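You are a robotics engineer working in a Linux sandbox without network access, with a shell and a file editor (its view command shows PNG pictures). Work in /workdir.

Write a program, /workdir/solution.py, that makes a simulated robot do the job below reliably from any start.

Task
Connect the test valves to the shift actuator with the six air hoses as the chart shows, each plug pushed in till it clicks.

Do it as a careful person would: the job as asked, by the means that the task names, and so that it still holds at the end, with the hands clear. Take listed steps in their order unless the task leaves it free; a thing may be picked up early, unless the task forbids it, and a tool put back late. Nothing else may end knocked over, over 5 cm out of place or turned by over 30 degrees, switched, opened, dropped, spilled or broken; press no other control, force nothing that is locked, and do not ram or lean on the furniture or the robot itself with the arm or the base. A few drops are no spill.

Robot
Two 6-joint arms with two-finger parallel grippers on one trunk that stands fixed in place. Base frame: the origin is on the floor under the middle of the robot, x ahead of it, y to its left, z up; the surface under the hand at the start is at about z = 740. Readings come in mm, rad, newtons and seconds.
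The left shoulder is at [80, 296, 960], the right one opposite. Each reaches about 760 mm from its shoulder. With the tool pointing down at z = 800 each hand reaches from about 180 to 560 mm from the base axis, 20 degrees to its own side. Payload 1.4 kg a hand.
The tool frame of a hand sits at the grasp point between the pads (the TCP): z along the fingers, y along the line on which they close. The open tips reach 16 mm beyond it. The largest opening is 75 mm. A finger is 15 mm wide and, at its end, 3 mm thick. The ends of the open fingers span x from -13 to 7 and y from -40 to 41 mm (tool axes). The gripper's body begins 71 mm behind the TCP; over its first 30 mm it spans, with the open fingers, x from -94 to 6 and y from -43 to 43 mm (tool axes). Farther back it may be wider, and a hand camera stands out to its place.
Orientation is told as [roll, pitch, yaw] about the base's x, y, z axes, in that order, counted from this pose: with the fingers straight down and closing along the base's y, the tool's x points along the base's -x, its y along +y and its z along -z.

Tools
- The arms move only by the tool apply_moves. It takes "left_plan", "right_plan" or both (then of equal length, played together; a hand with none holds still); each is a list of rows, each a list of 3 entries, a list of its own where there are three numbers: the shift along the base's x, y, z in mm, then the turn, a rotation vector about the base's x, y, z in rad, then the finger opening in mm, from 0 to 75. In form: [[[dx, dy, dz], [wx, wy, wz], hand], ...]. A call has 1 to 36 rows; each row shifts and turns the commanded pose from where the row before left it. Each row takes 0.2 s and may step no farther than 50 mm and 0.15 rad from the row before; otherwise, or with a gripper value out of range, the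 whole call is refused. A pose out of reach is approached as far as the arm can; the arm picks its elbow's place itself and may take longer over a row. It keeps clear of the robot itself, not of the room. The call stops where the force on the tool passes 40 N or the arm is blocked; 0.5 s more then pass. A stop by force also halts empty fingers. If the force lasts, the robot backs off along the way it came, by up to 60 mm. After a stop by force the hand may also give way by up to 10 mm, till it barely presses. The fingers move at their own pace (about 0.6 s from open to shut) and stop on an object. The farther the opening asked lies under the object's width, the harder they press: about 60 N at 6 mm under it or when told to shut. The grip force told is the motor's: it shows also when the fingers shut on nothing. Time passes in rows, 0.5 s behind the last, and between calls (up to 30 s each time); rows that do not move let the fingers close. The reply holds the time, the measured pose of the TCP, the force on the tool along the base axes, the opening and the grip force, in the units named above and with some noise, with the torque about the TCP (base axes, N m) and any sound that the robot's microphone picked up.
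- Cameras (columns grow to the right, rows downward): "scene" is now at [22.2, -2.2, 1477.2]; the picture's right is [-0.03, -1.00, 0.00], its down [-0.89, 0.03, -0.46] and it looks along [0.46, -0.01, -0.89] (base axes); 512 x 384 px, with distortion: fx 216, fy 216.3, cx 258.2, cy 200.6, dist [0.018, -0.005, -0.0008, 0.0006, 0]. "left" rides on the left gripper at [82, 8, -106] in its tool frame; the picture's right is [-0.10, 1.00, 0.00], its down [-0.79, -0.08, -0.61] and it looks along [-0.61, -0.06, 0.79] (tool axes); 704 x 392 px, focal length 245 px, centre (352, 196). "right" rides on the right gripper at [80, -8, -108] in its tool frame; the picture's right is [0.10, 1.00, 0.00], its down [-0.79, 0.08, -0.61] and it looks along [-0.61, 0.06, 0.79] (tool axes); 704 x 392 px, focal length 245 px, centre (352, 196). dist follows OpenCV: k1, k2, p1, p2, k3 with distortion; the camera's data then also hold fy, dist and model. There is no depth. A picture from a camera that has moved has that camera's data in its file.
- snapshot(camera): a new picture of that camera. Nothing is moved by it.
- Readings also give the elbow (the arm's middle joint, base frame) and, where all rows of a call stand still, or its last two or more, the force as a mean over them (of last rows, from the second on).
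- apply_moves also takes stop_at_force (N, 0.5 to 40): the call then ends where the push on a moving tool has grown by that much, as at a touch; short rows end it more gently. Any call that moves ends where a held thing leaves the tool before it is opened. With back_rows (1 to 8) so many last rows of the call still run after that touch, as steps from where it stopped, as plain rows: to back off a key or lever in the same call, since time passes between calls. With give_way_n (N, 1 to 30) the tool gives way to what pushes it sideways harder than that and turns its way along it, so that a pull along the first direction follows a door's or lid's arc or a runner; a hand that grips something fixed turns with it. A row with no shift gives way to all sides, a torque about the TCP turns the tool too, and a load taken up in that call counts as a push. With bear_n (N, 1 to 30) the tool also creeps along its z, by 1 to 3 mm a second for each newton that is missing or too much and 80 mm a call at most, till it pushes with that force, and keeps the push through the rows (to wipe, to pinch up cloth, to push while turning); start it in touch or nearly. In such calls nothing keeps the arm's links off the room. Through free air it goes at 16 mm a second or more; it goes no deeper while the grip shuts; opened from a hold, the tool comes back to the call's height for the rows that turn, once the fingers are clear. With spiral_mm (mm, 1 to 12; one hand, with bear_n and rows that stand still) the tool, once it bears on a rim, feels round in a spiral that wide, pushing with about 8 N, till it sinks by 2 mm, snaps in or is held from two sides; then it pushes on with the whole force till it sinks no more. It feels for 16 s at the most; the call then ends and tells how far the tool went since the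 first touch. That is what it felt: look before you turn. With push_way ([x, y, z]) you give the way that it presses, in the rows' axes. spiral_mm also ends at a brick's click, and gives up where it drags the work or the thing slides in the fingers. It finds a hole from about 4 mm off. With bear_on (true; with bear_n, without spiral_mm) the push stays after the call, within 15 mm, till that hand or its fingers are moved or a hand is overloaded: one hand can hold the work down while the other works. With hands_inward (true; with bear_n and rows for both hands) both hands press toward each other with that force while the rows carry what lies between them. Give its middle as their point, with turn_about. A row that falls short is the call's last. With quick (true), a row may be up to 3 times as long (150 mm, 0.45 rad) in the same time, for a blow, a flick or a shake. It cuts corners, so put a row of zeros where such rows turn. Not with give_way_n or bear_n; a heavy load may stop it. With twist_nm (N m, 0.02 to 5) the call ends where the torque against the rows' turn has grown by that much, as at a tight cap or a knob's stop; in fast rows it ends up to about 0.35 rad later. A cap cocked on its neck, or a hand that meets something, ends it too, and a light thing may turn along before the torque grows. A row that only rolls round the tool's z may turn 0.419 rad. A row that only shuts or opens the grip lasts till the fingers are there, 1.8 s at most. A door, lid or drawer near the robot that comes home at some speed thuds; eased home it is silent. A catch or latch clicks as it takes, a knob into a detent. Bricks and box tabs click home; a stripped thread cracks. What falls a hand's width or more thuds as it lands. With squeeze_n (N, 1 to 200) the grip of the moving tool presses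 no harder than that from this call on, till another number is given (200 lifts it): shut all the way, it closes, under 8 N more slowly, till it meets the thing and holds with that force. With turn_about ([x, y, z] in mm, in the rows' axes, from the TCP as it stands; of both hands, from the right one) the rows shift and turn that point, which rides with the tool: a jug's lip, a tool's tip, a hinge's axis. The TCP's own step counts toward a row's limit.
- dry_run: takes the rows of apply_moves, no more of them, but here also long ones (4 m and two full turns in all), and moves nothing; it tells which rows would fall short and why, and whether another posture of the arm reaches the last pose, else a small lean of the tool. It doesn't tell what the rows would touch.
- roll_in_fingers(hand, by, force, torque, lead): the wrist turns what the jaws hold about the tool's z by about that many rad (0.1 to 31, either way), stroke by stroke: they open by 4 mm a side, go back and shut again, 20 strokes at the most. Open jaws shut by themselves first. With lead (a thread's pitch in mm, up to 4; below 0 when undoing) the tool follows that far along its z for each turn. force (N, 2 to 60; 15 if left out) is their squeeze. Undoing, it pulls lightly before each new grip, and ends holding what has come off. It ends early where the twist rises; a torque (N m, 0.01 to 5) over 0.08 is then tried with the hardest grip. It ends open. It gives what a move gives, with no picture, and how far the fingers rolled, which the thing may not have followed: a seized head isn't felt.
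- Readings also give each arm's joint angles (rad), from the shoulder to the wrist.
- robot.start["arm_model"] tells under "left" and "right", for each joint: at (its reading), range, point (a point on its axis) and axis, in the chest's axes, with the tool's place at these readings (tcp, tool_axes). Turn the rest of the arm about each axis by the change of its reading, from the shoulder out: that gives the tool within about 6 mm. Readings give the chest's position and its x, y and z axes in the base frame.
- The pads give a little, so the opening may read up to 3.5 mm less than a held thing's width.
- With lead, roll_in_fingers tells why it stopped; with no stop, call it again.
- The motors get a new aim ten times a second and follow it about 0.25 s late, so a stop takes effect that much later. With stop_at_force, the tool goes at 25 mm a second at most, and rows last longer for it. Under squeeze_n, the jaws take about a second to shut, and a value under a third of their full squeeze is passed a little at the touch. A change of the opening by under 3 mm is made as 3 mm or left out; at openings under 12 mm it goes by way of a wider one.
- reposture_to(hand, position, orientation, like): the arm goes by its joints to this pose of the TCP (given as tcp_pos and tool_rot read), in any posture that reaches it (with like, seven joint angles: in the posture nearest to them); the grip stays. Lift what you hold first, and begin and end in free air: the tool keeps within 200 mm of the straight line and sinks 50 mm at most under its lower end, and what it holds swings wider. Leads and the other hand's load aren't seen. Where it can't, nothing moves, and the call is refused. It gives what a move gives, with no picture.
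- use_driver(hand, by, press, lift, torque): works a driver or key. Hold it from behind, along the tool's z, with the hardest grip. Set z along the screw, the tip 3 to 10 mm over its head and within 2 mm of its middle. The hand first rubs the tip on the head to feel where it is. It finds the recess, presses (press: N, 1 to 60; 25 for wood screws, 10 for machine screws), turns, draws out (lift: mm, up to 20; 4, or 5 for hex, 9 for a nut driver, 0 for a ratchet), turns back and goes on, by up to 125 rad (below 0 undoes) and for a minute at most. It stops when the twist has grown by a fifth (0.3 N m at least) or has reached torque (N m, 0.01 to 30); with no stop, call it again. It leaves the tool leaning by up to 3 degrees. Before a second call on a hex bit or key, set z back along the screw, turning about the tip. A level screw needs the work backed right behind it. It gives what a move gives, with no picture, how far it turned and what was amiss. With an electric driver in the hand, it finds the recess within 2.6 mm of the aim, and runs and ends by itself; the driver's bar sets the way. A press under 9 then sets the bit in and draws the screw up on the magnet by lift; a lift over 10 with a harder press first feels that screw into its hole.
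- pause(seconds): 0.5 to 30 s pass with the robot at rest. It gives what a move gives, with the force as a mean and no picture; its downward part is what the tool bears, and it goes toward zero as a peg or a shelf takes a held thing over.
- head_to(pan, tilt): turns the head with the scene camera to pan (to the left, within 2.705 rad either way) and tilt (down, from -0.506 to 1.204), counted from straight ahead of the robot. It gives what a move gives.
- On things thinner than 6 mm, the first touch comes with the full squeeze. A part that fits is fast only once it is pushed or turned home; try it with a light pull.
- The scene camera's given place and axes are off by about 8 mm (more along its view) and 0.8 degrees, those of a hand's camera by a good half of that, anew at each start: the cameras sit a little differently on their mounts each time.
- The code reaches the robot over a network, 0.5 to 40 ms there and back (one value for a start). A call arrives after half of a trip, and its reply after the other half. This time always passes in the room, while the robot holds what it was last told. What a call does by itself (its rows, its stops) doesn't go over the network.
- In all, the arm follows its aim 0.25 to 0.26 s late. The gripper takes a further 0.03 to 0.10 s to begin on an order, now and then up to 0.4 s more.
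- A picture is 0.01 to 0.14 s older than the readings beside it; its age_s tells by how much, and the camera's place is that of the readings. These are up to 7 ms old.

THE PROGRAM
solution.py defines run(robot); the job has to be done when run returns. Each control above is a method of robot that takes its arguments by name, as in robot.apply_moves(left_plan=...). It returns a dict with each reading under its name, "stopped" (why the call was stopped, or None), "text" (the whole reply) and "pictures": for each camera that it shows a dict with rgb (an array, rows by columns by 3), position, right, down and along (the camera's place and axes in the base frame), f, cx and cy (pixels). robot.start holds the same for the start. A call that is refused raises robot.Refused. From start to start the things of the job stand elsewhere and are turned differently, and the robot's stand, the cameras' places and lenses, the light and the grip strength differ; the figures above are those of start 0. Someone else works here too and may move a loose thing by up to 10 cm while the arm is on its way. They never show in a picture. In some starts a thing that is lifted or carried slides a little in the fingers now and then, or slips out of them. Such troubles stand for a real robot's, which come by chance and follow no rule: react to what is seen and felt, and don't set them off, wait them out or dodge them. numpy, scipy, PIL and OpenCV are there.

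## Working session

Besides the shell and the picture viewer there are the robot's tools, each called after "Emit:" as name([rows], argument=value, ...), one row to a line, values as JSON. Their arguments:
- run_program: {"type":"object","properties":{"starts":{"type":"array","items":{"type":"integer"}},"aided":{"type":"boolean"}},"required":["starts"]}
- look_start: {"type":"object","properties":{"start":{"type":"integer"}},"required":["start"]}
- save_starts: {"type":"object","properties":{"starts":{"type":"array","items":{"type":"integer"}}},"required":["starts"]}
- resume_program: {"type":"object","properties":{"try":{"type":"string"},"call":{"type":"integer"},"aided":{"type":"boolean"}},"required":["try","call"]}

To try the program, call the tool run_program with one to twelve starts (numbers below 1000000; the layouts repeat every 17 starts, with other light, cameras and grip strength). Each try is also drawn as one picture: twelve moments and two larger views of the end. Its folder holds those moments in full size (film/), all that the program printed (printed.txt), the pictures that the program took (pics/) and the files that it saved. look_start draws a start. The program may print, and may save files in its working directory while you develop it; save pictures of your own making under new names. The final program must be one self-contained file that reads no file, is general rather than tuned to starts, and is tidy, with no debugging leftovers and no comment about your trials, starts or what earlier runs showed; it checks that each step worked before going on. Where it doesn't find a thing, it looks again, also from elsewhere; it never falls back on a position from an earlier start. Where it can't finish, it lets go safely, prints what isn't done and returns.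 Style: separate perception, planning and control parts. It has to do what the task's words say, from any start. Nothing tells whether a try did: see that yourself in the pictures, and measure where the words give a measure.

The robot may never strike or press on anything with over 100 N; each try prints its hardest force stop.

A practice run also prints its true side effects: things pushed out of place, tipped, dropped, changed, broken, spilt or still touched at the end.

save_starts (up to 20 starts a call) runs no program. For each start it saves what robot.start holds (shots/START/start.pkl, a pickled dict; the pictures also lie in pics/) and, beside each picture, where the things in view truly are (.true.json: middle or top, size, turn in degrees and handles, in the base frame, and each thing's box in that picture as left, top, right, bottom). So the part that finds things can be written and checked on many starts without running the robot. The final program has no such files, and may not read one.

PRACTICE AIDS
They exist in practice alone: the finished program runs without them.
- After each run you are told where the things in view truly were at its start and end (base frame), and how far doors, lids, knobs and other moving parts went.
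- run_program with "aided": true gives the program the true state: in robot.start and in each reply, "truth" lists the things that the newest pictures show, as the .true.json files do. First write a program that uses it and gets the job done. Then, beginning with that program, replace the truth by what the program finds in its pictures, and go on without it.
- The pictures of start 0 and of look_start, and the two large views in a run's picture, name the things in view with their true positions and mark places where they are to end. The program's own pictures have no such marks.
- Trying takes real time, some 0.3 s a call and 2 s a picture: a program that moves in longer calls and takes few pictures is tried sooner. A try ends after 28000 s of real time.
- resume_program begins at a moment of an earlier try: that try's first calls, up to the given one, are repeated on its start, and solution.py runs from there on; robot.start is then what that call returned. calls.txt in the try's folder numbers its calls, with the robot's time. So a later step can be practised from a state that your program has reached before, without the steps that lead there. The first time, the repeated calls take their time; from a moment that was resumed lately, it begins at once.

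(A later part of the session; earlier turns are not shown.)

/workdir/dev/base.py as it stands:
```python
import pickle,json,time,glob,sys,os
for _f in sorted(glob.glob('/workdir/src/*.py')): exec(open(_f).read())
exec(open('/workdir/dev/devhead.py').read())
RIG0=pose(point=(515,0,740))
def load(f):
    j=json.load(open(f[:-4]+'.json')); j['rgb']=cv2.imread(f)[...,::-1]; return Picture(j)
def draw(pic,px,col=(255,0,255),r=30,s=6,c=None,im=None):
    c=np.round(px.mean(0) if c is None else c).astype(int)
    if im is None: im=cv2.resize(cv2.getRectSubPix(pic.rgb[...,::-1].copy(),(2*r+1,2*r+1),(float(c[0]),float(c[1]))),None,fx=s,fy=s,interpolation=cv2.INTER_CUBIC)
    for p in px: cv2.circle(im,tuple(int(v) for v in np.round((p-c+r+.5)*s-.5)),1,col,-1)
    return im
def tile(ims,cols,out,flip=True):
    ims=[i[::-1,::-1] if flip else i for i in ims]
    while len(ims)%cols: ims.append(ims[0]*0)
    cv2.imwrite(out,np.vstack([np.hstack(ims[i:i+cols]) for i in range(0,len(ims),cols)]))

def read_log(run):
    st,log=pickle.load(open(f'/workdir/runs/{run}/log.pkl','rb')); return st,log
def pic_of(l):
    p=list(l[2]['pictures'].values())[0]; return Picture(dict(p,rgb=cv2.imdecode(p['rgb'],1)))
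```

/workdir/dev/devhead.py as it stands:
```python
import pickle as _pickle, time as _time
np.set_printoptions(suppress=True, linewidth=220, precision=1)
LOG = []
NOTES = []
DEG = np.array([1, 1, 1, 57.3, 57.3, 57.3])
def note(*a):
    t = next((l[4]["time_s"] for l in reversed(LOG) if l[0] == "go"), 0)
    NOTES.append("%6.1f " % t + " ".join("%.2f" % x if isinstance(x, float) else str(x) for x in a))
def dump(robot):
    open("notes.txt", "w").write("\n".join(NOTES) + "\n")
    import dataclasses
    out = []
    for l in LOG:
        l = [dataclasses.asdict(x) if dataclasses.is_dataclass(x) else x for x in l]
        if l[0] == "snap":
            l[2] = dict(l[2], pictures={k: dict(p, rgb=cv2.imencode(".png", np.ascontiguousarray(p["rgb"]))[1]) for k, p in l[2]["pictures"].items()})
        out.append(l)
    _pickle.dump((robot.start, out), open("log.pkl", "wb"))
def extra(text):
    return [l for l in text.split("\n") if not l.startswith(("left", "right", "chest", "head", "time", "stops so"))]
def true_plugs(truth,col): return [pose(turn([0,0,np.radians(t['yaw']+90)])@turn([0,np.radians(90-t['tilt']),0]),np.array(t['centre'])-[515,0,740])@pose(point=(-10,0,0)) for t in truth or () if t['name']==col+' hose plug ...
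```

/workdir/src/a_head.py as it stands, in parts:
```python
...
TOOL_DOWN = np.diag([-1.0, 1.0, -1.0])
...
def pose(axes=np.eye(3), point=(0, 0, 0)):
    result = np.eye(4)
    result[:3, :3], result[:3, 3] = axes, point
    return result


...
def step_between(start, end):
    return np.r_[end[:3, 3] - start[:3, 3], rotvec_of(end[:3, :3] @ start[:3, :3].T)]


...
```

```bash
cd /workdir && sed -n '12,52p' runs/019_start0/notes.txt | grep -v look | cut -c1-200
```

```text
  23.4 plan 6.18 Wl Yr Yl~-126 Gr Bl Br~165 Wr~5 Gl Br Yl Wr Rr Rl Ol Or
  23.4 STEP left white [-88.3  85.2] 90.00 [-17.  90.] (0.55, 0, False)
  30.4 hover 0.97 cover 0.00 [-0.5  0.5  0.1 -0.   0.1 -0.2] [ 0.7 -0.1 -0.  -0.1  0.4  0.6]
  33.4 near 0.93 [ 0.  -0.1  0.6 -0.1  0.2 -0.1] [ 0.7 -0.2  0.6 -0.2  0.6  0.4] tool [-2.8 -4.7 -1.3 -0.7  0.7 -0.4]
  35.5 down [ 0.3 -1.1  0.1  0.2  0.1 -0.2]
  36.9 width 14.70
  39.6 held 0.84 tip [-18.   89.9  47. ] axis [ 0.4 -0.4] grip [-9.9  0.7 13.1] [ 0.  -0.3  0.2  0.   0.4  0.4] F [-3.4  1.1  1. ] 14.70 0
  42.0 approach [ 2.2 -0.9 -0.1] [-2.   5.6 -8.1 -1.2 -3.8 -0.6]
  42.0 held 0.89 tip [-6.3 91.  42. ] axis [-0.3 -0.2] grip [-9.9  0.7 13.1] [ 0.7  0.1  0.1  0.2  0.2 -0.3] F [-4.6  2.   0.7] 14.70 0
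  44.3 touch (0, 0) [0.2 0.6 0.5] [ 2.5 90.  39.6]
  45.6 held 0.93 tip [ 8.5 90.  40.1] axis [-0.3 -0.3] grip [-9.9  0.6 13.1] [ 0.5  0.1  0.2  0.2  0.3 -0.3] F [-13.3   1.6   1.4] 14.70 0
  47.9 TROUBLE stopped in row 5 (left hand): the arm was blocked; the commanded pose is now the measured one
  50.1 TROUBLE again stopped in row 8 (left hand): the held thing left the tool; the commanded pose is now the measured one
  56.0 loose 0 [('red', [-18, 422], 15, 0.82, 0.03), ('red', [-3, 343], 13, 0.82, 0.02), ('green', [-94, -27], -6, 0.81, 0.0), ('white', [-63, 9], 19, 0.78, 0.0), ('green', [-96, -107], -2, 0.76, 0.0)
  56.0 plan 7.68 Ol~-279 Bl Wl Yr Yl~-126 Gr Br~165 Wr~5 Gl Br Yl Wr Rr Rl Ol Or
  56.0 STEP right orange [-191.6 -299.1] None [-215.  -292.5] (0.55, 0, False)
  62.9 hover 0.95 cover 0.00 [-1.7 -1.1 -0.3 -0.1  0.2  0.7] None
  65.8 near 1.00 [ 0.2 -0.2  0.5 -0.2  0.3 -0.1] None tool [-3.1 -0.9 -6.5 -0.2  1.4 -0. ]
  68.0 down [ 0.4 -0.1  2.9  0.  -0.  -0.3]
  69.4 width 14.70
  80.7 loose 0 [('red', [-18, 422], 14, 0.83, 0.03), ('green', [-94, -26], -6, 0.8, 0.0), ('green', [-96, -107], -3, 0.79, 0.0), ('blue', [-50, 220], -2, 0.76, 0.01), ('red', [-3, 343], 13, 0.76, 0.02
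  80.7 plan 6.55 Yr Wl Bl Yl~-126 Wr~5 Gr Br~165 Gl Br Yl Wr Rr Rl Ol Or
  80.7 STEP right yellow [ -72.4 -226.3] -211.00 [ -17. -211.] (0.55, 0, False)
  87.1 hover 0.91 cover 0.00 [-0.7  0.2  0.4  0.   0.2 -0.7] [ 0.8  0.4 -0.   0.1  0.4 -0.2]
  90.1 near 1.00 [ 0.   0.1 -0.1  0.1  0.3  0.3] [ 0.9  0.4 -0.1  0.1  0.7  0.1] tool [-1.3  2.8 -1.2  0.5 -0.3  0.4]
  92.3 down [-0.7 -0.6  0.2  0.  -0.   0.3]
  93.7 width 14.60
```

```bash
cd /workdir && cat > dev/t34.py <<'E'
exec(open('/workdir/dev/base.py').read())
for run in sys.argv[1:]:
    st,log=read_log(run); n=0
    for l in log:
        if l[0]=='go' and (l[4]['stopped'] or 'snap' in l[4]['text']):
            r=l[4]; h=l[1]; rd=pose(Rotation.from_euler("xyz", r[h+"_tool_rot"]).as_matrix()@TOOL_DOWN, r[h+"_tcp_pos"]); n+=1
            if n<14: print(run[4:],r['time_s'],h,'snap' in r['text'],str(r['stopped'])[:75],r[h+'_ft_force'],step_between(rd,l[2])*DEG)
E
python dev/t34.py 019_start0 016_start4 | cut -c1-200
```

```text
start0 47.9 left True stopped in row 5 (left hand): the arm was blocked; the commanded pose is no [-0.6, -0.6, 0.8] [139.1   2.2 132.7 -10.4 -35.4  11.4]
start0 50.1 left False stopped in row 8 (left hand): the held thing left the tool; the commanded p [-0.3, -0.7, 0.7] [-20.6   4.7 -79.1   1.6   2.8   2.1]
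start0 106.3 right True stopped in row 6 (right hand): the arm was blocked; the commanded pose is n [-1.2, -0.1, 1.1] [150.3   1.3 140.3   5.2 -40.3  -6. ]
start0 177.8 left True stopped in row 5 (left hand): the arm was blocked; the commanded pose is no [-0.6, -0.8, 1.0] [142.   -0.2 156.8  -3.3 -41.    2.5]
start0 257.2 right True stopped in row 5 (right hand): the arm was blocked; the commanded pose is n [-2.3, -0.9, 1.3] [140.1  -3.4 117.3   7.2 -36.4  -9.3]
start0 258.6 right False stopped in row 5 (right hand): the force on the tool passed its limit at 40 [0.8, 0.5, -3.4] [-72.1  22.9 -37.3  -3.5   3.3 -14. ]
start0 329.0 right True stopped in row 5 (right hand): the arm was blocked; the commanded pose is n [-0.7, 0.5, -0.4] [144.2  -2.1 132.3   4.3 -39.1  -5.4]
start0 596.9 left True stopped in row 6 (left hand): the arm was blocked; the commanded pose is no [0.1, -0.5, -1.1] [142.1   0.7 156.5  -2.8 -41.2   2.3]
start0 659.6 right True stopped in row 5 (right hand): the arm was blocked; the commanded pose is n [-1.2, 0.7, 1.2] [150.5  -0.8 140.1   4.9 -40.3  -5.8]
start0 661.0 right False stopped in row 5 (right hand): the force on the tool passed its limit at 40 [-0.7, 0.0, -1.7] [-48.  -28.7 -38.4   0.9   3.6  29.4]
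start0 723.3 right False stopped in row 5 (right hand): the arm was blocked (hand on something outsi [-2.2, 0.4, 0.9] [169.    1.2 112.5   1.4 -41.5  -3. ]
start0 724.8 right False stopped in row 5 (right hand): the force on the tool passed its limit at 40 [0.1, 0.8, 0.9] [-151.4  327.4  -49.6   -2.7   -0.9   -3.6]
start4 83.2 right True stopped in row 7 (right hand): the arm was blocked; the commanded pose is n [0.8, 0.5, -2.8] [-0.9 -1.7  3.5  0.1 -0.7  0.5]
start4 259.2 right True None [4.6, 2.5, -2.0] [-0.7 -1.3  9.5  0.  -0.7 -0.3]
start4 374.8 right False stopped in row 7 (right hand): the arm was blocked; the commanded pose is n [-2.8, -0.9, -0.2] [ 3.1 -1.9  4.6  0.5 -0.8  0.3]
start4 377.2 right True stopped in row 9 (right hand): the arm was blocked; the commanded pose is n [1.5, 1.8, -3.7] [-3.2  2.4  7.8 -0.2 -0.7 -0.1]
start4 542.4 right False stopped in row 7 (right hand): the arm was blocked; the commanded pose is n [0.5, 0.6, -0.6] [-2.2 -2.6 -5.7  0.2  1.7  0.2]
start4 544.6 right False stopped in row 8 (right hand): the arm was blocked; the commanded pose is n [3.1, 0.6, -5.1] [ 2.1  0.2 11.5  0.3 -0.  -0.9]
start4 547.0 right False stopped in row 9 (right hand): the arm was blocked; the commanded pose is n [2.2, 1.6, -3.6] [-2.7 -0.3 -4.7  0.2  2.4 -0.4]
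start4 571.2 right False stopped in row 9 (right hand): the arm was blocked; the commanded pose is n [1.9, 0.2, -3.0] [ 4.6  1.8 11.5 -0.3 -1.  -0.6]
start4 573.6 right False stopped in row 9 (right hand): the arm was blocked; the commanded pose is n [3.2, 0.6, -5.2] [ 4.5  2.6 11.7 -0.2 -0.8 -0.5]
start4 575.9 right False stopped in row 9 (right hand): the arm was blocked; the commanded pose is n [7.2, 1.3, -10.0] [-1.6  1.1  5.2 -0.9 -0.2  0.4]
start4 613.3 right False stopped in row 10 (right hand): the arm was blocked; the commanded pose is  [3.9, 0.6, -4.5] [-6.3 -2.1  3.5  0.   0.7  0.8]
start4 615.7 right False stopped in row 9 (right hand): the arm was blocked; the commanded pose is n [5.1, 0.7, -9.2] [-4.2  1.3  1.7  0.  -0.7 -0.6]
start4 643.5 right False stopped in row 9 (right hand): the arm was blocked; the commanded pose is n [-1.6, 0.6, -0.3] [ -6.5  -2.1 -11.5   0.1   1.4   0.7]
```

```bash
cd /workdir && wc -l src/*.py && cat src/a_head.py src/f_hand.py src/g_job.py
```

```text
   98 src/a_head.py
  217 src/b_face.py
  241 src/c_plug.py
  231 src/d_plan.py
  232 src/e_arm.py
  162 src/f_hand.py
   98 src/g_job.py
 1279 total
"""Connects the test valves to the shift actuator with six air hoses, as the chart shows.

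Lengths are in mm, angles in rad, poses are 4x4 matrices in the base frame unless named otherwise.
The rig's frame lies on the table under the socket faces, midway between the two blocks:
x points into the sockets, y to the left, z up.
"""
import math
from collections import Counter
from dataclasses import dataclass
from functools import cache
from typing import NamedTuple

import cv2
import numpy as np
from scipy import ndimage
from scipy.spatial.transform import Rotation

# ======================================================================================
# Geometry
# ======================================================================================

HANDS = ("left", "right")
SIDE = {"left": 1, "right": -1}
TOOL_DOWN = np.diag([-1.0, 1.0, -1.0])
TABLE_Z = 740.0

VALVES = {1: 250.0, 2: 210.0, 3: 170.0, 4: 130.0, 5: 90.0, 6: 50.0}
PORTS = {"SPLIT A": -51.0, "SPLIT B": -89.0, "GEAR A": -131.0, "GEAR B": -169.0,
         "RANGE A": -211.0, "RANGE B": -249.0}
SOCKET_Z = 40.0
RIG_HALF_WIDTH = 292.0


def unit(v):
    return np.asarray(v, float) / np.linalg.norm(v)


def turn(rotvec):
    return cv2.Rodrigues(np.asarray(rotvec, float))[0]


def rotvec_of(matrix):
    return Rotation.from_matrix(matrix).as_rotvec()


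def pose(axes=np.eye(3), point=(0, 0, 0)):
    result = np.eye(4)
    result[:3, :3], result[:3, 3] = axes, point
    return result


def inverse(frame):
    return pose(frame[:3, :3].T, -frame[:3, :3].T @ frame[:3, 3])


def carry(frame, points):
    return np.asarray(points, float) @ frame[:3, :3].T + frame[:3, 3]


def nudged(frame, step):
    """The frame shifted by step[:3] and turned about its own origin by step[3:], in its parent's axes."""
    return pose(turn(step[3:]) @ frame[:3, :3], frame[:3, 3] + step[:3])


def step_between(start, end):
    return np.r_[end[:3, 3] - start[:3, 3], rotvec_of(end[:3, :3] @ start[:3, :3].T)]


def shifted(frame, x=0.0, y=0.0, z=0.0):
    return pose(frame[:3, :3], frame[:3, 3] + [x, y, z])


def tool_at(point, pitch, yaw=0.0):
    """A tool pose with the fingers raised forward from straight down by `pitch`."""
    return pose(turn([0, 0, yaw]) @ turn([0, -pitch, 0]) @ TOOL_DOWN, point)


def wrap(angle):
    return (angle + np.pi) % (2 * np.pi) - np.pi


def robust_fit(misfit, start, spread, outlier, centre=None, rounds=6):
    """Gauss-Newton fit. misfit(x) is in standard deviations and counts less beyond `outlier`;
    x is drawn toward `centre` within `spread`. Returns x and the information matrix of the data."""
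    x = np.array(start, float)
    spread = np.asarray(spread, float)
    centre = x.copy() if centre is None else centre
    for _ in range(rounds):
        error = misfit(x)
        slopes = np.array([(misfit(x + d) - error) / d.sum() for d in np.diag(spread * 1e-3)]).T
        weighted = slopes.T / (1 + (error / outlier) ** 2)
        information = weighted @ slopes
        change = np.linalg.solve(information + np.diag(spread ** -2), weighted @ error + (x - centre) / spread ** 2)
        x -= change
        if np.max(np.abs(change / spread)) < 1e-3:
            break
    return x, information



class Hand(Arm):
    """An arm that handles plugs. `held` is the pose of the plug in its fingers, in the tool frame."""

    OPEN = 25.0
    LOOKOUTS = (((-210, 270, 265), 0.15), ((-130, 160, 225), 0.05), ((-170, 450, 245), 0.1))
    TRIES = ((0, 0), (0, 0), (0, 1.0), (0, -1.0), (1.1, 0.3), (-1.1, 0.3), (0, 2.0), (0.9, -1.4), (-0.9, -1.4))

    def __init__(self, robot, hand, rig, tracker):
        super().__init__(robot, hand, rig, tracker)
        self.colour, self.held, self.gripped = None, None, None

    @property
    def plug(self):
        return self.tool @ self.held

    def go_to_lookout(self, number):
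        point, pitch = self.LOOKOUTS[number]
        lookout = tool_at(np.multiply(point, (1, SIDE[self.hand], 1)), pitch)
        if apart(self.tool, lookout) > 25:
            self.move(lookout, pace=48)

    def calibrate(self):
        """Looks at the socket faces from several sides to learn where the hand truly is."""
        side, pictures = SIDE[self.hand], []
        for point, pitch, yaw in (((-115, 190, 190), 0.15, 0), ((-65, 250, 130), 0.6, -0.3), ((-65, 120, 120), 0.6, 0.1)):
            self.move(tool_at(np.multiply(point, (1, side, 1)), pitch, yaw * side))
            pictures.append(self.look().picture)
        mount = find_mount(self.hand, pictures)
        if mount is not None:
            self.calibration.rough_mount = mount
        self.look()

    def _find_again(self, sighting, grasp):
        """The plug as seen from close above it."""
        self.move(shifted(grasp._replace(pitch=min(grasp.pitch, 0.25)).tool(sighting.plug), z=77), pace=48)
        seen = self.look().find_lying(sighting.colour, sighting.plug[:3, 3])
        nearest = min(seen, key=lambda other: apart(other.plug, sighting.plug), default=None)
        if nearest is None or apart(nearest.plug, sighting.plug) > 25:
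            raise Halted("the plug is no longer where it was")
        note("hover", float(nearest.score), "cover", float(nearest.cover), step_between(sighting.plug, nearest.plug) * DEG, self.error(sighting.colour, nearest.plug))  #dev
        return nearest

    def _descend(self, grip):
        """Takes the open fingers along their own direction down to this tool pose."""
        self.move(grip @ pose(point=(0, 0, -14)), grip, pace=8)
        if self.tool[2, 3] > grip[2, 3] + 1.5:
            self.move(grip, free=False)
        note("down", step_between(np.eye(4), inverse(grip) @ self.tool) * DEG)  #dev
        if self.tool[2, 3] > grip[2, 3] + 4:
            raise Halted("something is in the fingers' way")

    def pick(self, sighting, grasp):
        colour, self.opening = sighting.colour, self.OPEN + 16 * abs(grasp.skew)
        plug = self._find_again(sighting, grasp).plug
        self.move(grasp.tool(plug, 55), grasp.tool(plug, 26), pace=20)
        sight = self.look()
        if grasp.pitch:
            score, seen = sight.close_up(colour, plug, (8, 9))
        else:
            score, seen = sight.on_table(colour, sight.slide(colour, plug, 6)[1])
        note("near", float(score), step_between(plug, seen) * DEG, self.error(colour, seen), "tool", step_between(grasp.tool(seen, 26), self.tool) * DEG)  #dev
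        if score < 0.3:
            raise Halted("the plug is no longer where it was")
        plug = shifted(plug, *step_between(plug, seen)[:3])
        self._descend(grasp.tool(plug))
        self.grip(0)
        note("width", self.width)  #dev
        if not 13 < self.width < 16.5:
            raise Halted("the fingers did not close on the plug alone")
        self.colour = colour
        self.held = self.gripped = self._centred(inverse(self.tool) @ plug)

    @staticmethod
    def _centred(held):
        """The pose that closed fingers give a plug: midway between them and square to their faces."""
        axis = unit(held[:3, 0] * [1, 0, 1])
        across = np.array([0, np.sign(held[1, 1]), 0])
        return pose(np.array([axis, across, np.cross(axis, across)]).T, held[:3, 3] * [1, 0, 1])

    def _watch(self, learn=True):
        """Looks how the plug sits in the fingers and returns where its tip is."""
        sight = self.look(learn)
        score, plug = sight.close_up(self.colour, self.tool @ self.gripped, (6, 12))
        note("held", float(score), "tip", carry(plug, [31, 0, 0]), "axis", plug[1:3, 0] * 57.3, "grip", (inverse(plug) @ self.tool)[:3, 3], self.error(self.colour, plug), "F", self.force, self.width, self.clicks)  #dev
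        if self.width < 13 or score < 0.4:
            raise Halted("the plug has slipped in the fingers")
        self.held = inverse(self.tool) @ plug
        return carry(plug, [PLUG_TIP, 0, 0])

    def _holding(self, plug):
        """The tool pose that gives the held plug this pose, rolled as the fingers have it."""
        axis = self.held[:3, 0]
        across = unit([0, np.sign(self.held[1, 1]), 0] - axis * axis[1] * np.sign(self.held[1, 1]))
        return plug @ inverse(pose(np.array([axis, across, np.cross(axis, across)]).T, self.held[:3, 3]))

    def _carry(self, end):
        """Brings the plug to a pose from above. On a long way it goes high, so that its hose sweeps over nothing."""
        start = self.plug
        step = step_between(start, end)
        height = 60 + 110 * ramp(np.hypot(min(step[0], 0), step[1]), 50, 130)
        way = [nudged(start, share * step) for share in (0, 0.45, 0.9)]
        for plug, z in zip(way, (height, height, min(height, 110))):
            plug[:3, 3] = min(plug[0, 3], -65), plug[1, 3], z
        self.move(*map(self._holding, [*way, end]), pace=28)

    def lay_down(self, spot):
        self._carry(shifted(spot, z=12))
        self.move(self._holding(shifted(spot, z=2)), pace=8, free=False)
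        self.let_go()

    def let_go(self):
        self.grip(self.OPEN + 3)
        self.held = None
        self.move(shifted(self.tool, x=-20 if self.tool[0, 3] > -100 else 0, z=60), pace=25)

    def _enter(self, seat, offset):
        """Leads the tip along the camera's line of sight to the hole, where an error in depth does no harm,
        and pushes lightly. Tells whether the stem has gone in."""
        touching = shifted(seat, -STEM, *offset)
        hole = carry(touching, [PLUG_TIP, 0, 0])
        sight = unit(hole - (self._holding(touching) @ self.calibration.mount)[:3, 3])
        for _ in range(3):
            self.approach(self._holding(shifted(touching, *(-4.5 * sight))), sight)
            miss = np.cross(hole - self._watch(), sight)
            if np.linalg.norm(miss) < 1.3:
                break
        self.move(*(self._holding(shifted(touching, *way)) for way in (sight, 1.5 * sight + [3, 0, 0])), pace=2, free=False)
        note("touch", offset, miss, carry(self.plug, [31, 0, 0]))  #dev
        self.press(self._holding(shifted(seat, -3)), hole, (3, 6, 8, 8))
        return self._watch(False)[0] > 4.5

    def _push_home(self, seat):
        """Pushes harder and harder till the plug clicks, if need be with its tail a little higher or lower."""
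        hole = carry(seat, [PLUG_TIP - STEM, 0, 0])
        for tilt in (0.0, 0.05, -0.05):
            tool = self._holding(shifted(seat, -2) @ pose(turn([0, tilt, 0]), (0, 0, tilt * (PLUG_TIP - STEM))))
            for forces in ((12, 16, 20, 23, 23), (27, 27), (31, 31), (35, 35)):
                self.press(tool, hole, forces)
                note("push", forces[-1], self.force, self.clicks)  #dev
                if self.clicks or self.force[0] < -32:
                    break
            self.press(tool, hole, (15, 6, 0))
            if self._watch(False)[0] > 9 and self.clicks:
                return True
        return False

    def plug_in(self, seat):
        self.clicks = 0
        self._carry(shifted(seat, x=-STEM - 16, z=8))
        self._watch()
        for offset in self.TRIES:
            if self._enter(seat, offset):
                if self._push_home(seat):
                    return self.let_go()
                self.move(self._holding(shifted(seat, x=-STEM - 4)), pace=4, free=False)
        raise Halted("the plug did not go in")

    def error(self, colour, plug):  #dev
        true = true_plugs(self.truth, colour)  #dev
        return step_between(min(true, key=lambda t: apart(t, plug)), plug) * DEG if true else None  #dev


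class Job:
    """The whole task: look, plan one step, do it, and look again."""

    def __init__(self, robot):
        self.robot, self.seated = robot, set()
        rig, tracker = pose(point=(515, 0, TABLE_Z)), FaceTracker()
        self.hands = {hand: Hand(robot, hand, rig, tracker) for hand in HANDS}
        self.chart = {colour: (VALVES[i + 1], PORTS[port]) for i, (colour, port) in
                      enumerate(zip(COLOURS, ("SPLIT A", "GEAR A", "SPLIT B", "RANGE A", "RANGE B", "GEAR B")))}
        self.planner = Planner(self.chart, self.hands)

    def prepare(self):
        self.hands["right"].go_to_lookout(0)
        for hand in self.hands.values():
            hand.calibrate()
            hand.go_to_lookout(0)

    def _sightings(self, hand):
        sight = hand.look()
        eye = sight.camera[:3, 3]
        seats = [seated_at(y)[:3, 3] for y in self.seated]
        shadows = [lying_at(eye + (seat - eye) * (eye[2] - PLUG_RADIUS) / (eye[2] - seat[2]), 0) for seat in seats]
        return [sighting for colour, ends in self.chart.items() if not self.seated >= set(ends)
                for sighting in sight.find_lying(colour)
                if all(apart(sighting.plug, shadow) > 15 for shadow in shadows)]

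    def loose_plugs(self):
        """The plugs on the table, looked for from one place after the other till all are found."""
        sightings = []
        for lookout in range(len(Hand.LOOKOUTS)):
            for hand in self.hands.values():
                hand.go_to_lookout(lookout)
            sightings = distinct(sightings + [s for hand in self.hands.values() for s in self._sightings(hand)])
            loose = [sighting for colour, sockets in self.chart.items()
                     for sighting in [s for s in sightings if s.colour == colour][:len(set(sockets) - self.seated)]]
            note("loose", lookout, [(s.colour, s.plug[:2, 3].round().astype(int).tolist(), round(heading_of(s.plug) * 57.3), round(float(s.score), 2), round(float(s.cover), 2)) for s in sightings])  #dev
            if sum(sighting.score > 0.4 for sighting in loose) + len(self.seated) == 2 * len(self.chart):
                break
        return loose

    def _make_room(self, step):
        """Takes the idle hand out of the way where the working one comes over to its side."""
        idle = self.hands[next(hand for hand in HANDS if hand != step.hand)]
        nearest = max(SIDE[idle.hand] * place[1, 3] for place in (step.sighting.plug, step.target))
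        if abs(idle.tool[1, 3]) - nearest < 270:
            idle.go_to_lookout(-1)

    def _do(self, step):
        hand = self.hands[step.hand]
        self._make_room(step)
        hand.pick(step.sighting, step.grasp)
        if step.inserts:
            hand.plug_in(step.target)
            self.seated.add(step.socket)
        else:
            hand.lay_down(step.target)

    def _recover(self, step):
        hand = self.hands[step.hand]
        for _ in range(3):
            try:
                if hand.held is not None and hand.width > 10:
                    return hand.lay_down(step.sighting.plug)
                return hand.let_go()
            except Halted as trouble:
                note("TROUBLE again", trouble)  #dev
                hand.held = None

    def work(self):
        for _ in range(20):
            if len(self.seated) == 2 * len(self.chart):
                break
            step = self.planner.next_step(self.loose_plugs(), self.seated)
            if step is None:
                break
            note("STEP", step.hand, step.sighting.colour, step.sighting.plug[:2, 3], step.socket if step.inserts else None, step.target[:2, 3], tuple(step.grasp))  #dev
            LOG.append(("step", step.hand, step.sighting.colour, step.sighting.plug, step.socket if step.inserts else None, step.target))  #dev
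            try:
                self._do(step)
                self.planner.record(step, True)
            except Halted as trouble:
                note("TROUBLE", trouble)  #dev
                self.planner.record(step, False)
                self._recover(step)
            self.hands[step.hand].go_to_lookout(0)
        self.hands["left"].look(), self.hands["right"].look()  #dev
        print(len(self.seated), "seated", dict(+self.planner.failures))  #dev


def run(robot):
    job = Job(robot)
    try:
        job.prepare()
        job.work()
    finally:
        dump(robot)  #dev
```

```bash
cd /workdir && cat src/e_arm.py src/d_plan.py
```

```text
# ======================================================================================
# Control
# ======================================================================================

class Linkage:
    """Forward and inverse kinematics of one arm."""

    JOINTS = [0, 1, 3, 4, 5, 6]

    def __init__(self, model, chest):
        self.rest, self.limits, points, axes = (np.array(model[key], float)[self.JOINTS]
                                                for key in ("at", "range", "point", "axis"))
        self.points = carry(chest, points)
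        self.axes = np.array([chest[:3, :3] @ unit(axis) for axis in axes])
        self.tool = chest @ pose(Rotation.from_matrix(np.array(model["tool_axes"]).T).as_matrix(), model["tcp"])

    def _links(self, joints):
        links = [np.eye(4)]
        for point, axis, angle in zip(self.points, self.axes, joints - self.rest):
            rotation = turn(axis * angle)
            links.append(links[-1] @ pose(rotation, point - rotation @ point))
        return links

    def forward(self, joints):
        return self._links(joints)[-1] @ self.tool

    def jacobian(self, joints):
        links = self._links(joints)
        axes = np.array([link[:3, :3] @ axis for link, axis in zip(links, self.axes)])
        points = np.array([carry(link, point) for link, point in zip(links, self.points)])
        return np.vstack([np.cross(axes, (links[-1] @ self.tool)[:3, 3] - points).T, axes.T])

    def solve(self, tool, start):
        """The joints near `start` that give this tool pose, or None."""
        joints, weights = np.array(start, float), np.repeat([0.004, 1.0], 3)
        for _ in range(40):
            error = step_between(self.forward(joints), tool) * weights
            if np.abs(error).max() < 2e-5:
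                return joints
            slopes = self.jacobian(joints) * weights[:, None]
            change = np.linalg.solve(slopes.T @ slopes + 1e-5 * np.eye(6), slopes.T @ error)
            joints += change / max(1.0, np.abs(change).max() / 0.35)
        return None

    def room(self, joints):
        """How far the joints are from the nearest end of their ranges."""
        return np.min([joints - self.limits[:, 0], self.limits[:, 1] - joints])

    def within(self, joints):
        return np.clip(joints, self.limits[:, 0] + 0.06, self.limits[:, 1] - 0.06)


class Calibration:
    """Learns from fixes on the socket faces where a hand's camera truly is at given joint readings."""

    SPREAD = np.r_[[0.035] * 6, 15, 15, 3, 0.03, [1.0] * 3, [0.008] * 3]
    SCATTER = np.diag(np.repeat([0.8, 0.003], 3) ** 2)

    def __init__(self, linkage, rig, mount):
        self.linkage, self.rough_rig, self.rough_mount = linkage, rig, mount
        self.views, self.rest = [], np.zeros(6)
        self._use(np.zeros(16))

    def _use(self, values):
        self.values, self.offsets = values, values[:6]
        self.base = inverse(nudged(self.rough_rig, np.r_[values[6:9], 0, 0, values[9]]))
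        self.mount = nudged(self.rough_mount, values[10:])

    def _modelled(self, joints):
        return self.base @ self.linkage.forward(joints + self.offsets)

    def tool(self, joints):
        return nudged(self._modelled(joints), self.rest)

    def joints_for(self, tool, near):
        joints = self.linkage.solve(inverse(self.base) @ nudged(tool, -self.rest), near + self.offsets)
        return None if joints is None else joints - self.offsets

    def learn(self, joints, fix):
        """Refits the model, with this fix in the place of older ones from nearly the same posture."""
        scatter = np.linalg.inv(fix.information + np.diag(np.repeat([30.0, 0.2], 3) ** -2)) + self.SCATTER
        self.views = [view for view in self.views if np.abs(view[0] - joints).max() > 0.15][-15:]
        self.views.append((joints, fix.camera, np.linalg.cholesky(np.linalg.inv(scatter)).T))

        def misfit(values):
            self._use(values)
            return np.concatenate([weight @ step_between(self._modelled(at) @ self.mount, camera)
                                   for at, camera, weight in self.views])

        self._use(robust_fit(misfit, self.values, self.SPREAD, 3.0, np.zeros(16), 4)[0])

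    def follow(self, joints, fix):
        """Takes up what the model leaves over at this posture."""
        self.rest = step_between(self._modelled(joints), fix.camera @ inverse(self.mount))


class Halted(Exception):
    """A move was stopped before its end or could not be planned."""


class Arm:
    """One arm with its gripper and camera. Tool poses are true ones, in the rig's frame."""

    STIFFNESS = np.array([80, 80, 80, 10, 10, 10]) * 1e3
    FRICTION = np.array([7, 21, 14, 16, 10.5, 8.5]) * 1e-3

    def __init__(self, robot, hand, rig, tracker):
        start = robot.start
        self.robot, self.hand, self.tracker = robot, hand, tracker
        self.linkage = Linkage(start["arm_model"][hand], pose(np.array(start["chest axes"]).T, start["chest position"]))
        self.calibration = Calibration(self.linkage, rig, nominal_mount(hand))
        self.aim = self._read(start)
        self.opening, self.leaning, self.clicks = 75.0, np.zeros(6), 0

    @property
    def tool(self):
        return self.calibration.tool(self.joints)

    def _read(self, reply):
        axes = Rotation.from_euler("xyz", reply[self.hand + "_tool_rot"]).as_matrix() @ TOOL_DOWN
        reading = pose(axes, reply[self.hand + "_tcp_pos"])
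        joints = np.array(reply[self.hand + "_joint angles"])[Linkage.JOINTS]
        exact = self.linkage.solve(reading, joints)
        self.joints = joints if exact is None else exact
        self.width = reply[self.hand + "_gripper_width"]
        self.force = np.array(reply[self.hand + "_ft_force"])
        return reading

    def _send(self, aims):
        """Leads the commanded pose through these poses, one row each."""
        rows = []
        for aim in aims:
            step = step_between(self.aim, aim)
            count = int(max(np.linalg.norm(step[:3]) / 49, np.linalg.norm(step[3:]) / 0.148)) + 1
            rows += [[(step[:3] / count).tolist(), (step[3:] / count).tolist(), float(self.opening)]] * count
            self.aim = aim
        for first in range(0, len(rows), 36):
            reply = self.robot.apply_moves(**{self.hand + "_plan": rows[first:first + 36]})
            reading = self._read(reply)
            self.clicks += "snap" in reply["text"]
            LOG.append(("go", self.hand, self.aim, self.joints, reply))  #dev
            if reply["stopped"]:
                self.aim, self.leaning = reading, np.zeros(6)
                raise Halted(reply["stopped"])

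    def reaches(self, tool, bend=0.6):
        """Whether the arm gets to this pose with room in its joints, its elbow bent this much,
        and the hand and its camera clear of the robot's body."""
        point, camera = carry(inverse(self.calibration.base) @ tool, [(0, 0, 0), self.calibration.mount[:3, 3]])
        if point[0] < 240 or camera[0] < 200 and camera[2] < 877:
            return False
        joints = self.calibration.joints_for(tool, self.linkage.rest)
        return joints is not None and self.linkage.room(joints) > 0.08 and joints[2] > bend

    def _joints_for(self, tool):
        joints = self.calibration.joints_for(tool, self.joints)
        if joints is None:
            raise Halted("a pose is out of reach")
        return self.linkage.within(joints)

    def _aim_at(self, joints, before):
        """The joint aims that bring the joints from `before` to these readings against their friction."""
        self.leaning = np.clip(self.leaning + (joints - before) / 0.0015, -1, 1)
        return joints + self.leaning * self.FRICTION

    def _travel(self, way, free):
        """Leads the joints through these readings. After a free move, the commanded pose is reckoned anew
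        from where they came to rest, which takes up any load."""
        way = np.array([self.joints, *way])
        aims = [self._aim_at(joints, before) for before, joints in zip(way, way[1:])]
        self._send([self.linkage.forward(aim) for aim in aims + aims[-1:]])
        if free:
            lag = aims[-1] - self.joints
            steady = (self.leaning * np.diff(way[-6:], axis=0) > 0).all(0)
            LOG.append(("land", self.hand, way[-1], self.joints, way[0], steady, self.leaning, lag))  #dev
            lag = np.clip(lag + 0.6 * steady * (self.leaning * self.FRICTION - lag), -1.2 * self.FRICTION, 1.2 * self.FRICTION)
            self.leaning = np.clip(lag / self.FRICTION, -1, 1)
            self.aim = self.linkage.forward(self.joints + lag)

    def move(self, *tools, pace=40.0, free=True):
        """Goes straight from pose to pose, `pace` mm a row, easing out. `free` tells that nothing is to be touched."""
        way, start = [self.joints], self.tool
        for tool in tools:
            step = step_between(start, tool)
            length = max(np.linalg.norm(step[:3]), 300 * np.linalg.norm(step[3:]), 0.1)
            left, stride = [0.0], 1.5 if tool is tools[-1] else pace
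            while left[0] + stride < length:
                left, stride = [left[0] + stride, *left], min(2.4 * stride, pace)
            for distance in left:
                joints = self.calibration.joints_for(nudged(start, (1 - distance / length) * step), way[-1])
                if joints is not None:
                    way.append(self.linkage.within(joints))
            start = tool
        if joints is None:
            raise Halted("a pose is out of reach")
        self._travel(way[1:], free)

    def approach(self, tool, direction):
        """Comes to a pose by a short run-up in which every joint moves, so that its friction is known."""
        goal = self._joints_for(tool)
        run = goal - self._joints_for(shifted(tool, *(-6 * direction)))
        run = np.copysign(np.maximum(np.abs(run), 0.5 * self.FRICTION), run)
        self._travel([goal - share * run for share in (1, 1, 0.7, 0.45, 0.25, 0.1, 0)], True)
        note("approach", step_between(self.tool, tool)[:3], (goal - self.joints) * 1e3)  #dev

    def press(self, tool, at, forces):
        """Aims so far beyond this pose that the point `at` pushes along x with one force after the other."""
        joints = self._joints_for(tool)
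        wrench = np.r_[1, 0, 0, np.cross(at - tool[:3, 3], [1, 0, 0])]
        give = self.linkage.jacobian(joints + self.calibration.offsets).T @ wrench / self.STIFFNESS
        aim = self._aim_at(joints, self.joints)
        self._send([self.linkage.forward(self.linkage.within(aim + force * give)) for force in forces])

    def grip(self, opening):
        self.opening = opening
        self._send([self.aim] * 3)

    def look(self, learn=True):
        """Takes a picture, and sets the arm's own pose right by the socket faces where they show."""
        reply = self.robot.snapshot(camera=self.hand)
        picture, calibration = Picture(reply["pictures"][self.hand]), self.calibration
        expected = self.tool @ calibration.mount
        fix = self.tracker.locate(picture, expected, len(calibration.views) >= 3)
        if fix:
            if learn:
                calibration.learn(self.joints, fix)
            calibration.follow(self.joints, fix)
        LOG.append(("snap", self.hand, reply, self.joints, expected, fix, self.tool @ calibration.mount, calibration.mount))  #dev
        self.truth = reply.get("truth")  #dev
        note("look", len(LOG), fix and (fix.marks, step_between(expected, fix.camera) * DEG))  #dev
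        return PlugSight(picture, self.tool @ calibration.mount)


# ======================================================================================
# Planning
# ======================================================================================

HOSE_LENGTH = 455.0
SEATED_X = STEM - PLUG_TIP
BACK_X = -200.0


def seated_at(socket, roll=0.0):
    return pose(turn([roll, 0, 0]), [SEATED_X, socket, SOCKET_Z])


class Grasp(NamedTuple):
    """How the fingers take a plug: raised by `pitch`, and turned from its axis by `skew`, which closing takes out."""
    pitch: float
    skew: float = 0.0
    backward: bool = False

    def tool(self, plug, back=0.0):
        """The tool pose on the plug, or `back` mm before it."""
        grip = tool_at((-2 - 13 * np.tan(self.pitch), 0, 13), self.pitch) @ pose(point=(0, 0, -back))
        return plug @ pose(turn([0, 0, self.skew + np.pi * self.backward])) @ grip

    def closed(self):
        return self._replace(skew=0.0)


PUSHING_GRASPS = [Grasp(pitch, skew) for pitch, skew in (
    (0.55, 0), (0.3, 0), (0.55, 0.25), (0.55, -0.25), (0.3, 0.25), (0.3, -0.25), (0.3, 0.5), (0.3, -0.5))]
TURNING_GRASPS = [Grasp(0.0), Grasp(0.0, backward=True)]


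class Place(NamedTuple):
    """Where a plug is, seen from above. A hose is a pair of places, its valve end first."""
    x: float
    y: float
    heading: float = 0.0
    seated: bool = False


@cache
def course(hose):
    """Points on the table along which a hose lies."""
    share = np.linspace(0, 1, 48)[:, None]
    weights = np.hstack([(1 - share) ** 3, 3 * share * (1 - share) ** 2, 3 * share ** 2 * (1 - share), share ** 3])
    ends = np.array([end[:2] for end in hose])
    tails = -np.array([(np.cos(end.heading), np.sin(end.heading)) for end in hose])
    for bulge in range(30, 400, 15):
        points = weights @ (ends[[0, 0, 1, 1]] + tails[[0, 0, 1, 1]] * [[19], [bulge], [bulge], [19]])
        if np.linalg.norm(np.diff(points, axis=0), axis=1).sum() > HOSE_LENGTH:
            break
    return points.astype(np.float32)


@cache
def depth_in(hose, place):
    """How far a place lies inside the hose's bow; below zero it is so far from the hose on the outside."""
    inside = cv2.pointPolygonTest(course(hose), place[:2], False) > 0
    return float(np.linalg.norm(course(hose) - place[:2], axis=1).min()) * (1 if inside else -1)


def ramp(value, low, high):
    return min(max((value - low) / (high - low), 0.0), 1.0)


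@cache
def burden(upper, lower):
    """What a hose that lies on another one does to it: how it covers each of its plugs, and how it is dragged along."""
    covers = tuple(0.0 if end.seated else ramp(abs(depth_in(upper, end)), 40, 15) for end in lower)
    if all(end.seated for end in upper):
        return covers, 0.0
    crossing = np.linalg.norm(course(upper)[:, None] - course(lower), axis=-1).min() < 8
    return covers, 0.6 * crossing + sum(ramp(depth_in(lower, end), -30, -10) for end in upper if not end.seated)


class Layout(NamedTuple):
    """All hoses, and the pairs (upper, lower) of those that lie on each other."""
    hoses: tuple
    layers: frozenset

    def layered(self, pairs):
        return frozenset((upper, lower) for upper, lower in pairs
                         if burden(self.hoses[upper], self.hoses[lower]) != ((0, 0), 0))

    def after(self, number, end, place):
        """The trouble that moving one end of a hose to this place makes, and the layout that follows."""
        start, mate, side = self.hoses[number][end], self.hoses[number][1 - end], 1 - 2 * end
        travel = ramp(abs(place.y - start.y) + abs(place.x - start.x), 0, 300)
        trouble = 0.0
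        for upper, lower in self.layers:
            if lower == number:
                covers, drag = burden(self.hoses[upper], self.hoses[number])
                trouble += 4 * covers[end] + 1.5 * drag * travel
        if not mate.seated:
            span = math.dist(place[:2], mate[:2])
            trouble += 6 * ramp(side * (place.y - mate.y), 40, 0) + 0.8 * ramp(span, 100, 400)
            if span > 0.85 * HOSE_LENGTH:
                mate = Place(-170, place.y - side * 345, -side * 1.5)
        hose = (place, mate)[::side]
        others = [other for other in range(len(self.hoses)) if other != number]
        loose = [plug for other in others for plug in self.hoses[other] if not plug.seated]
        if not place.seated:
            trouble += sum(3 * ramp(math.dist(place[:2], plug[:2]), 65, 30) for plug in loose)
        elif mate.seated:
            trouble += sum(4 * ramp(depth_in(hose, plug), -40, -15) for plug in loose)
        result = Layout(self.hoses[:number] + (hose,) + self.hoses[number + 1:], self.layers)
        pairs = self.layers | {(number, other) for other in others if (other, number) not in self.layers}
        return trouble, result._replace(layers=result.layered(
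            (upper, lower) for upper, lower in pairs if not all(plug.seated for plug in result.hoses[lower])))


def places_at_back(mate, end):
    """Places behind the bows of the fitted hoses where a plug stays put although its hose is springy."""
    side = 1 - 2 * end
    return [Place(BACK_X, mate.y + side * offset, side * 0.9) for offset in (85, 140, 200)]


@dataclass
class Step:
    """One plug is taken up and brought to `target`: into its socket or to a better place on the table."""
    sighting: Sighting
    socket: float
    hand: str
    grasp: Grasp
    target: np.ndarray
    inserts: bool


class Planner:
    """Finds an order in which no fitted hose comes to cover or fence in a loose plug,
    with as few plugs as possible laid aside first."""

    BEAM = 100

    def __init__(self, chart, arms):
        self.chart, self.arms = chart, arms
        self.failures, self.relaid, self.order = Counter(), Counter(), []

    def record(self, step, worked):
        self.order.append(step.sighting.colour)
        self.failures[step.socket, step.hand] += not worked
        self.relaid[step.socket] += not step.inserts

    def _takes(self, hand, grasp, plug):
        return all(self.arms[hand].reaches(grasp.tool(plug, back)) for back in (0, 50))

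    def _hands(self, socket, y):
        return sorted(HANDS, key=lambda hand: -SIDE[hand] * y + 200 * self.failures[socket, hand])

    @cache
    def _seat(self, hand, socket, pitch):
        """The pose in which this hand seats a plug, leaning over as little as its reach needs, or None."""
        seats = (seated_at(socket, -SIDE[hand] * roll) for roll in (0.0, 0.15, 0.3))
        return next((seat for seat in seats if self.arms[hand].reaches(Grasp(pitch).tool(seat), 0.95)), None)

    def _insertion(self, sighting, socket):
        for hand in self._hands(socket, socket):
            for grasp in PUSHING_GRASPS:
                seat = self._seat(hand, socket, grasp.pitch)
                if seat is not None and self._takes(hand, grasp, sighting.plug):
                    return Step(sighting, socket, hand, grasp, seat, True)
        return None

    def _relaying(self, sighting, socket, place):
        spot = lying_at((place.x - 15, place.y - 15 * place.heading), place.heading)
        for grasp in PUSHING_GRASPS + TURNING_GRASPS:
            for hand in self._hands(socket, sighting.plug[1, 3] + place.y):
                if self._takes(hand, grasp.closed(), spot) and self._takes(hand, grasp, sighting.plug):
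                    return Step(sighting, socket, hand, grasp, spot, False)
        return None

    def _assign(self, loose, seated):
        """The loose plug for each socket. A hose's left plug goes to its valve, so that the hose gets no twist."""
        plugs = {}
        for colour, ends in self.chart.items():
            own = sorted((sighting for sighting in loose if sighting.colour == colour), key=lambda s: -s.plug[1, 3])
            free = [y for y in ends if y not in seated]
            if len(own) == 1:
                free.sort(key=lambda y: abs(y - own[0].plug[1, 3]))
            plugs.update(zip(free, own))
        return plugs

    def _layout(self, plugs, seated):
        places = {y: Place(SEATED_X, y, 0, True) for y in seated}
        places.update({y: Place(*s.plug[:2, 3].round().tolist(), heading_of(s.plug)) for y, s in plugs.items()})
        hoses = tuple(tuple(places.get(y, Place(BACK_X - 100, y)) for y in ends) for ends in self.chart.values())
        times = [max((time for time, moved in enumerate(self.order) if moved == colour), default=-1) for colour in self.chart]
        pairs = [(upper, lower) for upper, late in enumerate(times) for lower, early in enumerate(times) if late > early]
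        return Layout(hoses, Layout(hoses, frozenset()).layered(pairs))

    def _search(self, start, plugs, barred):
        """The first move (hose number, end, place) of the cheapest way to seat all plugs that were seen."""
        ends = [(number, end, y) for number, sockets in enumerate(self.chart.values())
                for end, y in enumerate(sockets) if y in plugs]
        unease = {y: 0.7 * sum(self.failures[y, hand] for hand in HANDS) + 20 * plugs[y].cover for y in plugs}
        beam, best = [(start, (0.0, ()))], (np.inf, (None,))
        while beam:
            reached = {}
            for layout, (cost, moves) in beam:
                open_ends = [(number, end, y) for number, end, y in ends if not layout.hoses[number][end].seated]
                if not open_ends and cost < best[0]:
                    best = cost, moves
                for number, end, y in open_ends:
                    hose = layout.hoses[number]
                    untouched = hose[end] == start.hoses[number][end]
                    for place in [Place(SEATED_X, y, 0, True), *places_at_back(hose[1 - end], end) * untouched]:
                        move = number, end, place
                        if move in barred and (not moves or untouched and place.seated):
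                            continue
                        trouble, result = layout.after(*move)
                        total = cost + trouble + (not place.seated) * (1 + self.relaid[y]) + (not moves) * unease[y]
                        if total < min(best[0], reached.get(result, best)[0]):
                            reached[result] = total, (*moves, move)
            beam = sorted(reached.items(), key=lambda item: item[1][0] + 0.15 * len(item[0].layers))[:self.BEAM]
        note("plan", float(best[0]), " ".join(f"{list(self.chart)[n][0].upper()}{'lr'[e]}{'' if p.seated else '~%d' % p.y}" for n, e, p in filter(None, best[1])))  #dev
        return (*best[1], None)[0]

    def next_step(self, loose, seated):
        plugs = self._assign(loose, seated)
        layout, barred = self._layout(plugs, seated), set()
        while move := self._search(layout, plugs, barred):
            number, end, place = move
            socket = list(self.chart.values())[number][end]
            step = self._insertion(plugs[socket], socket) if place.seated else self._relaying(plugs[socket], socket, place)
            if step:
                return step
            barred.add(move)
        return None
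```

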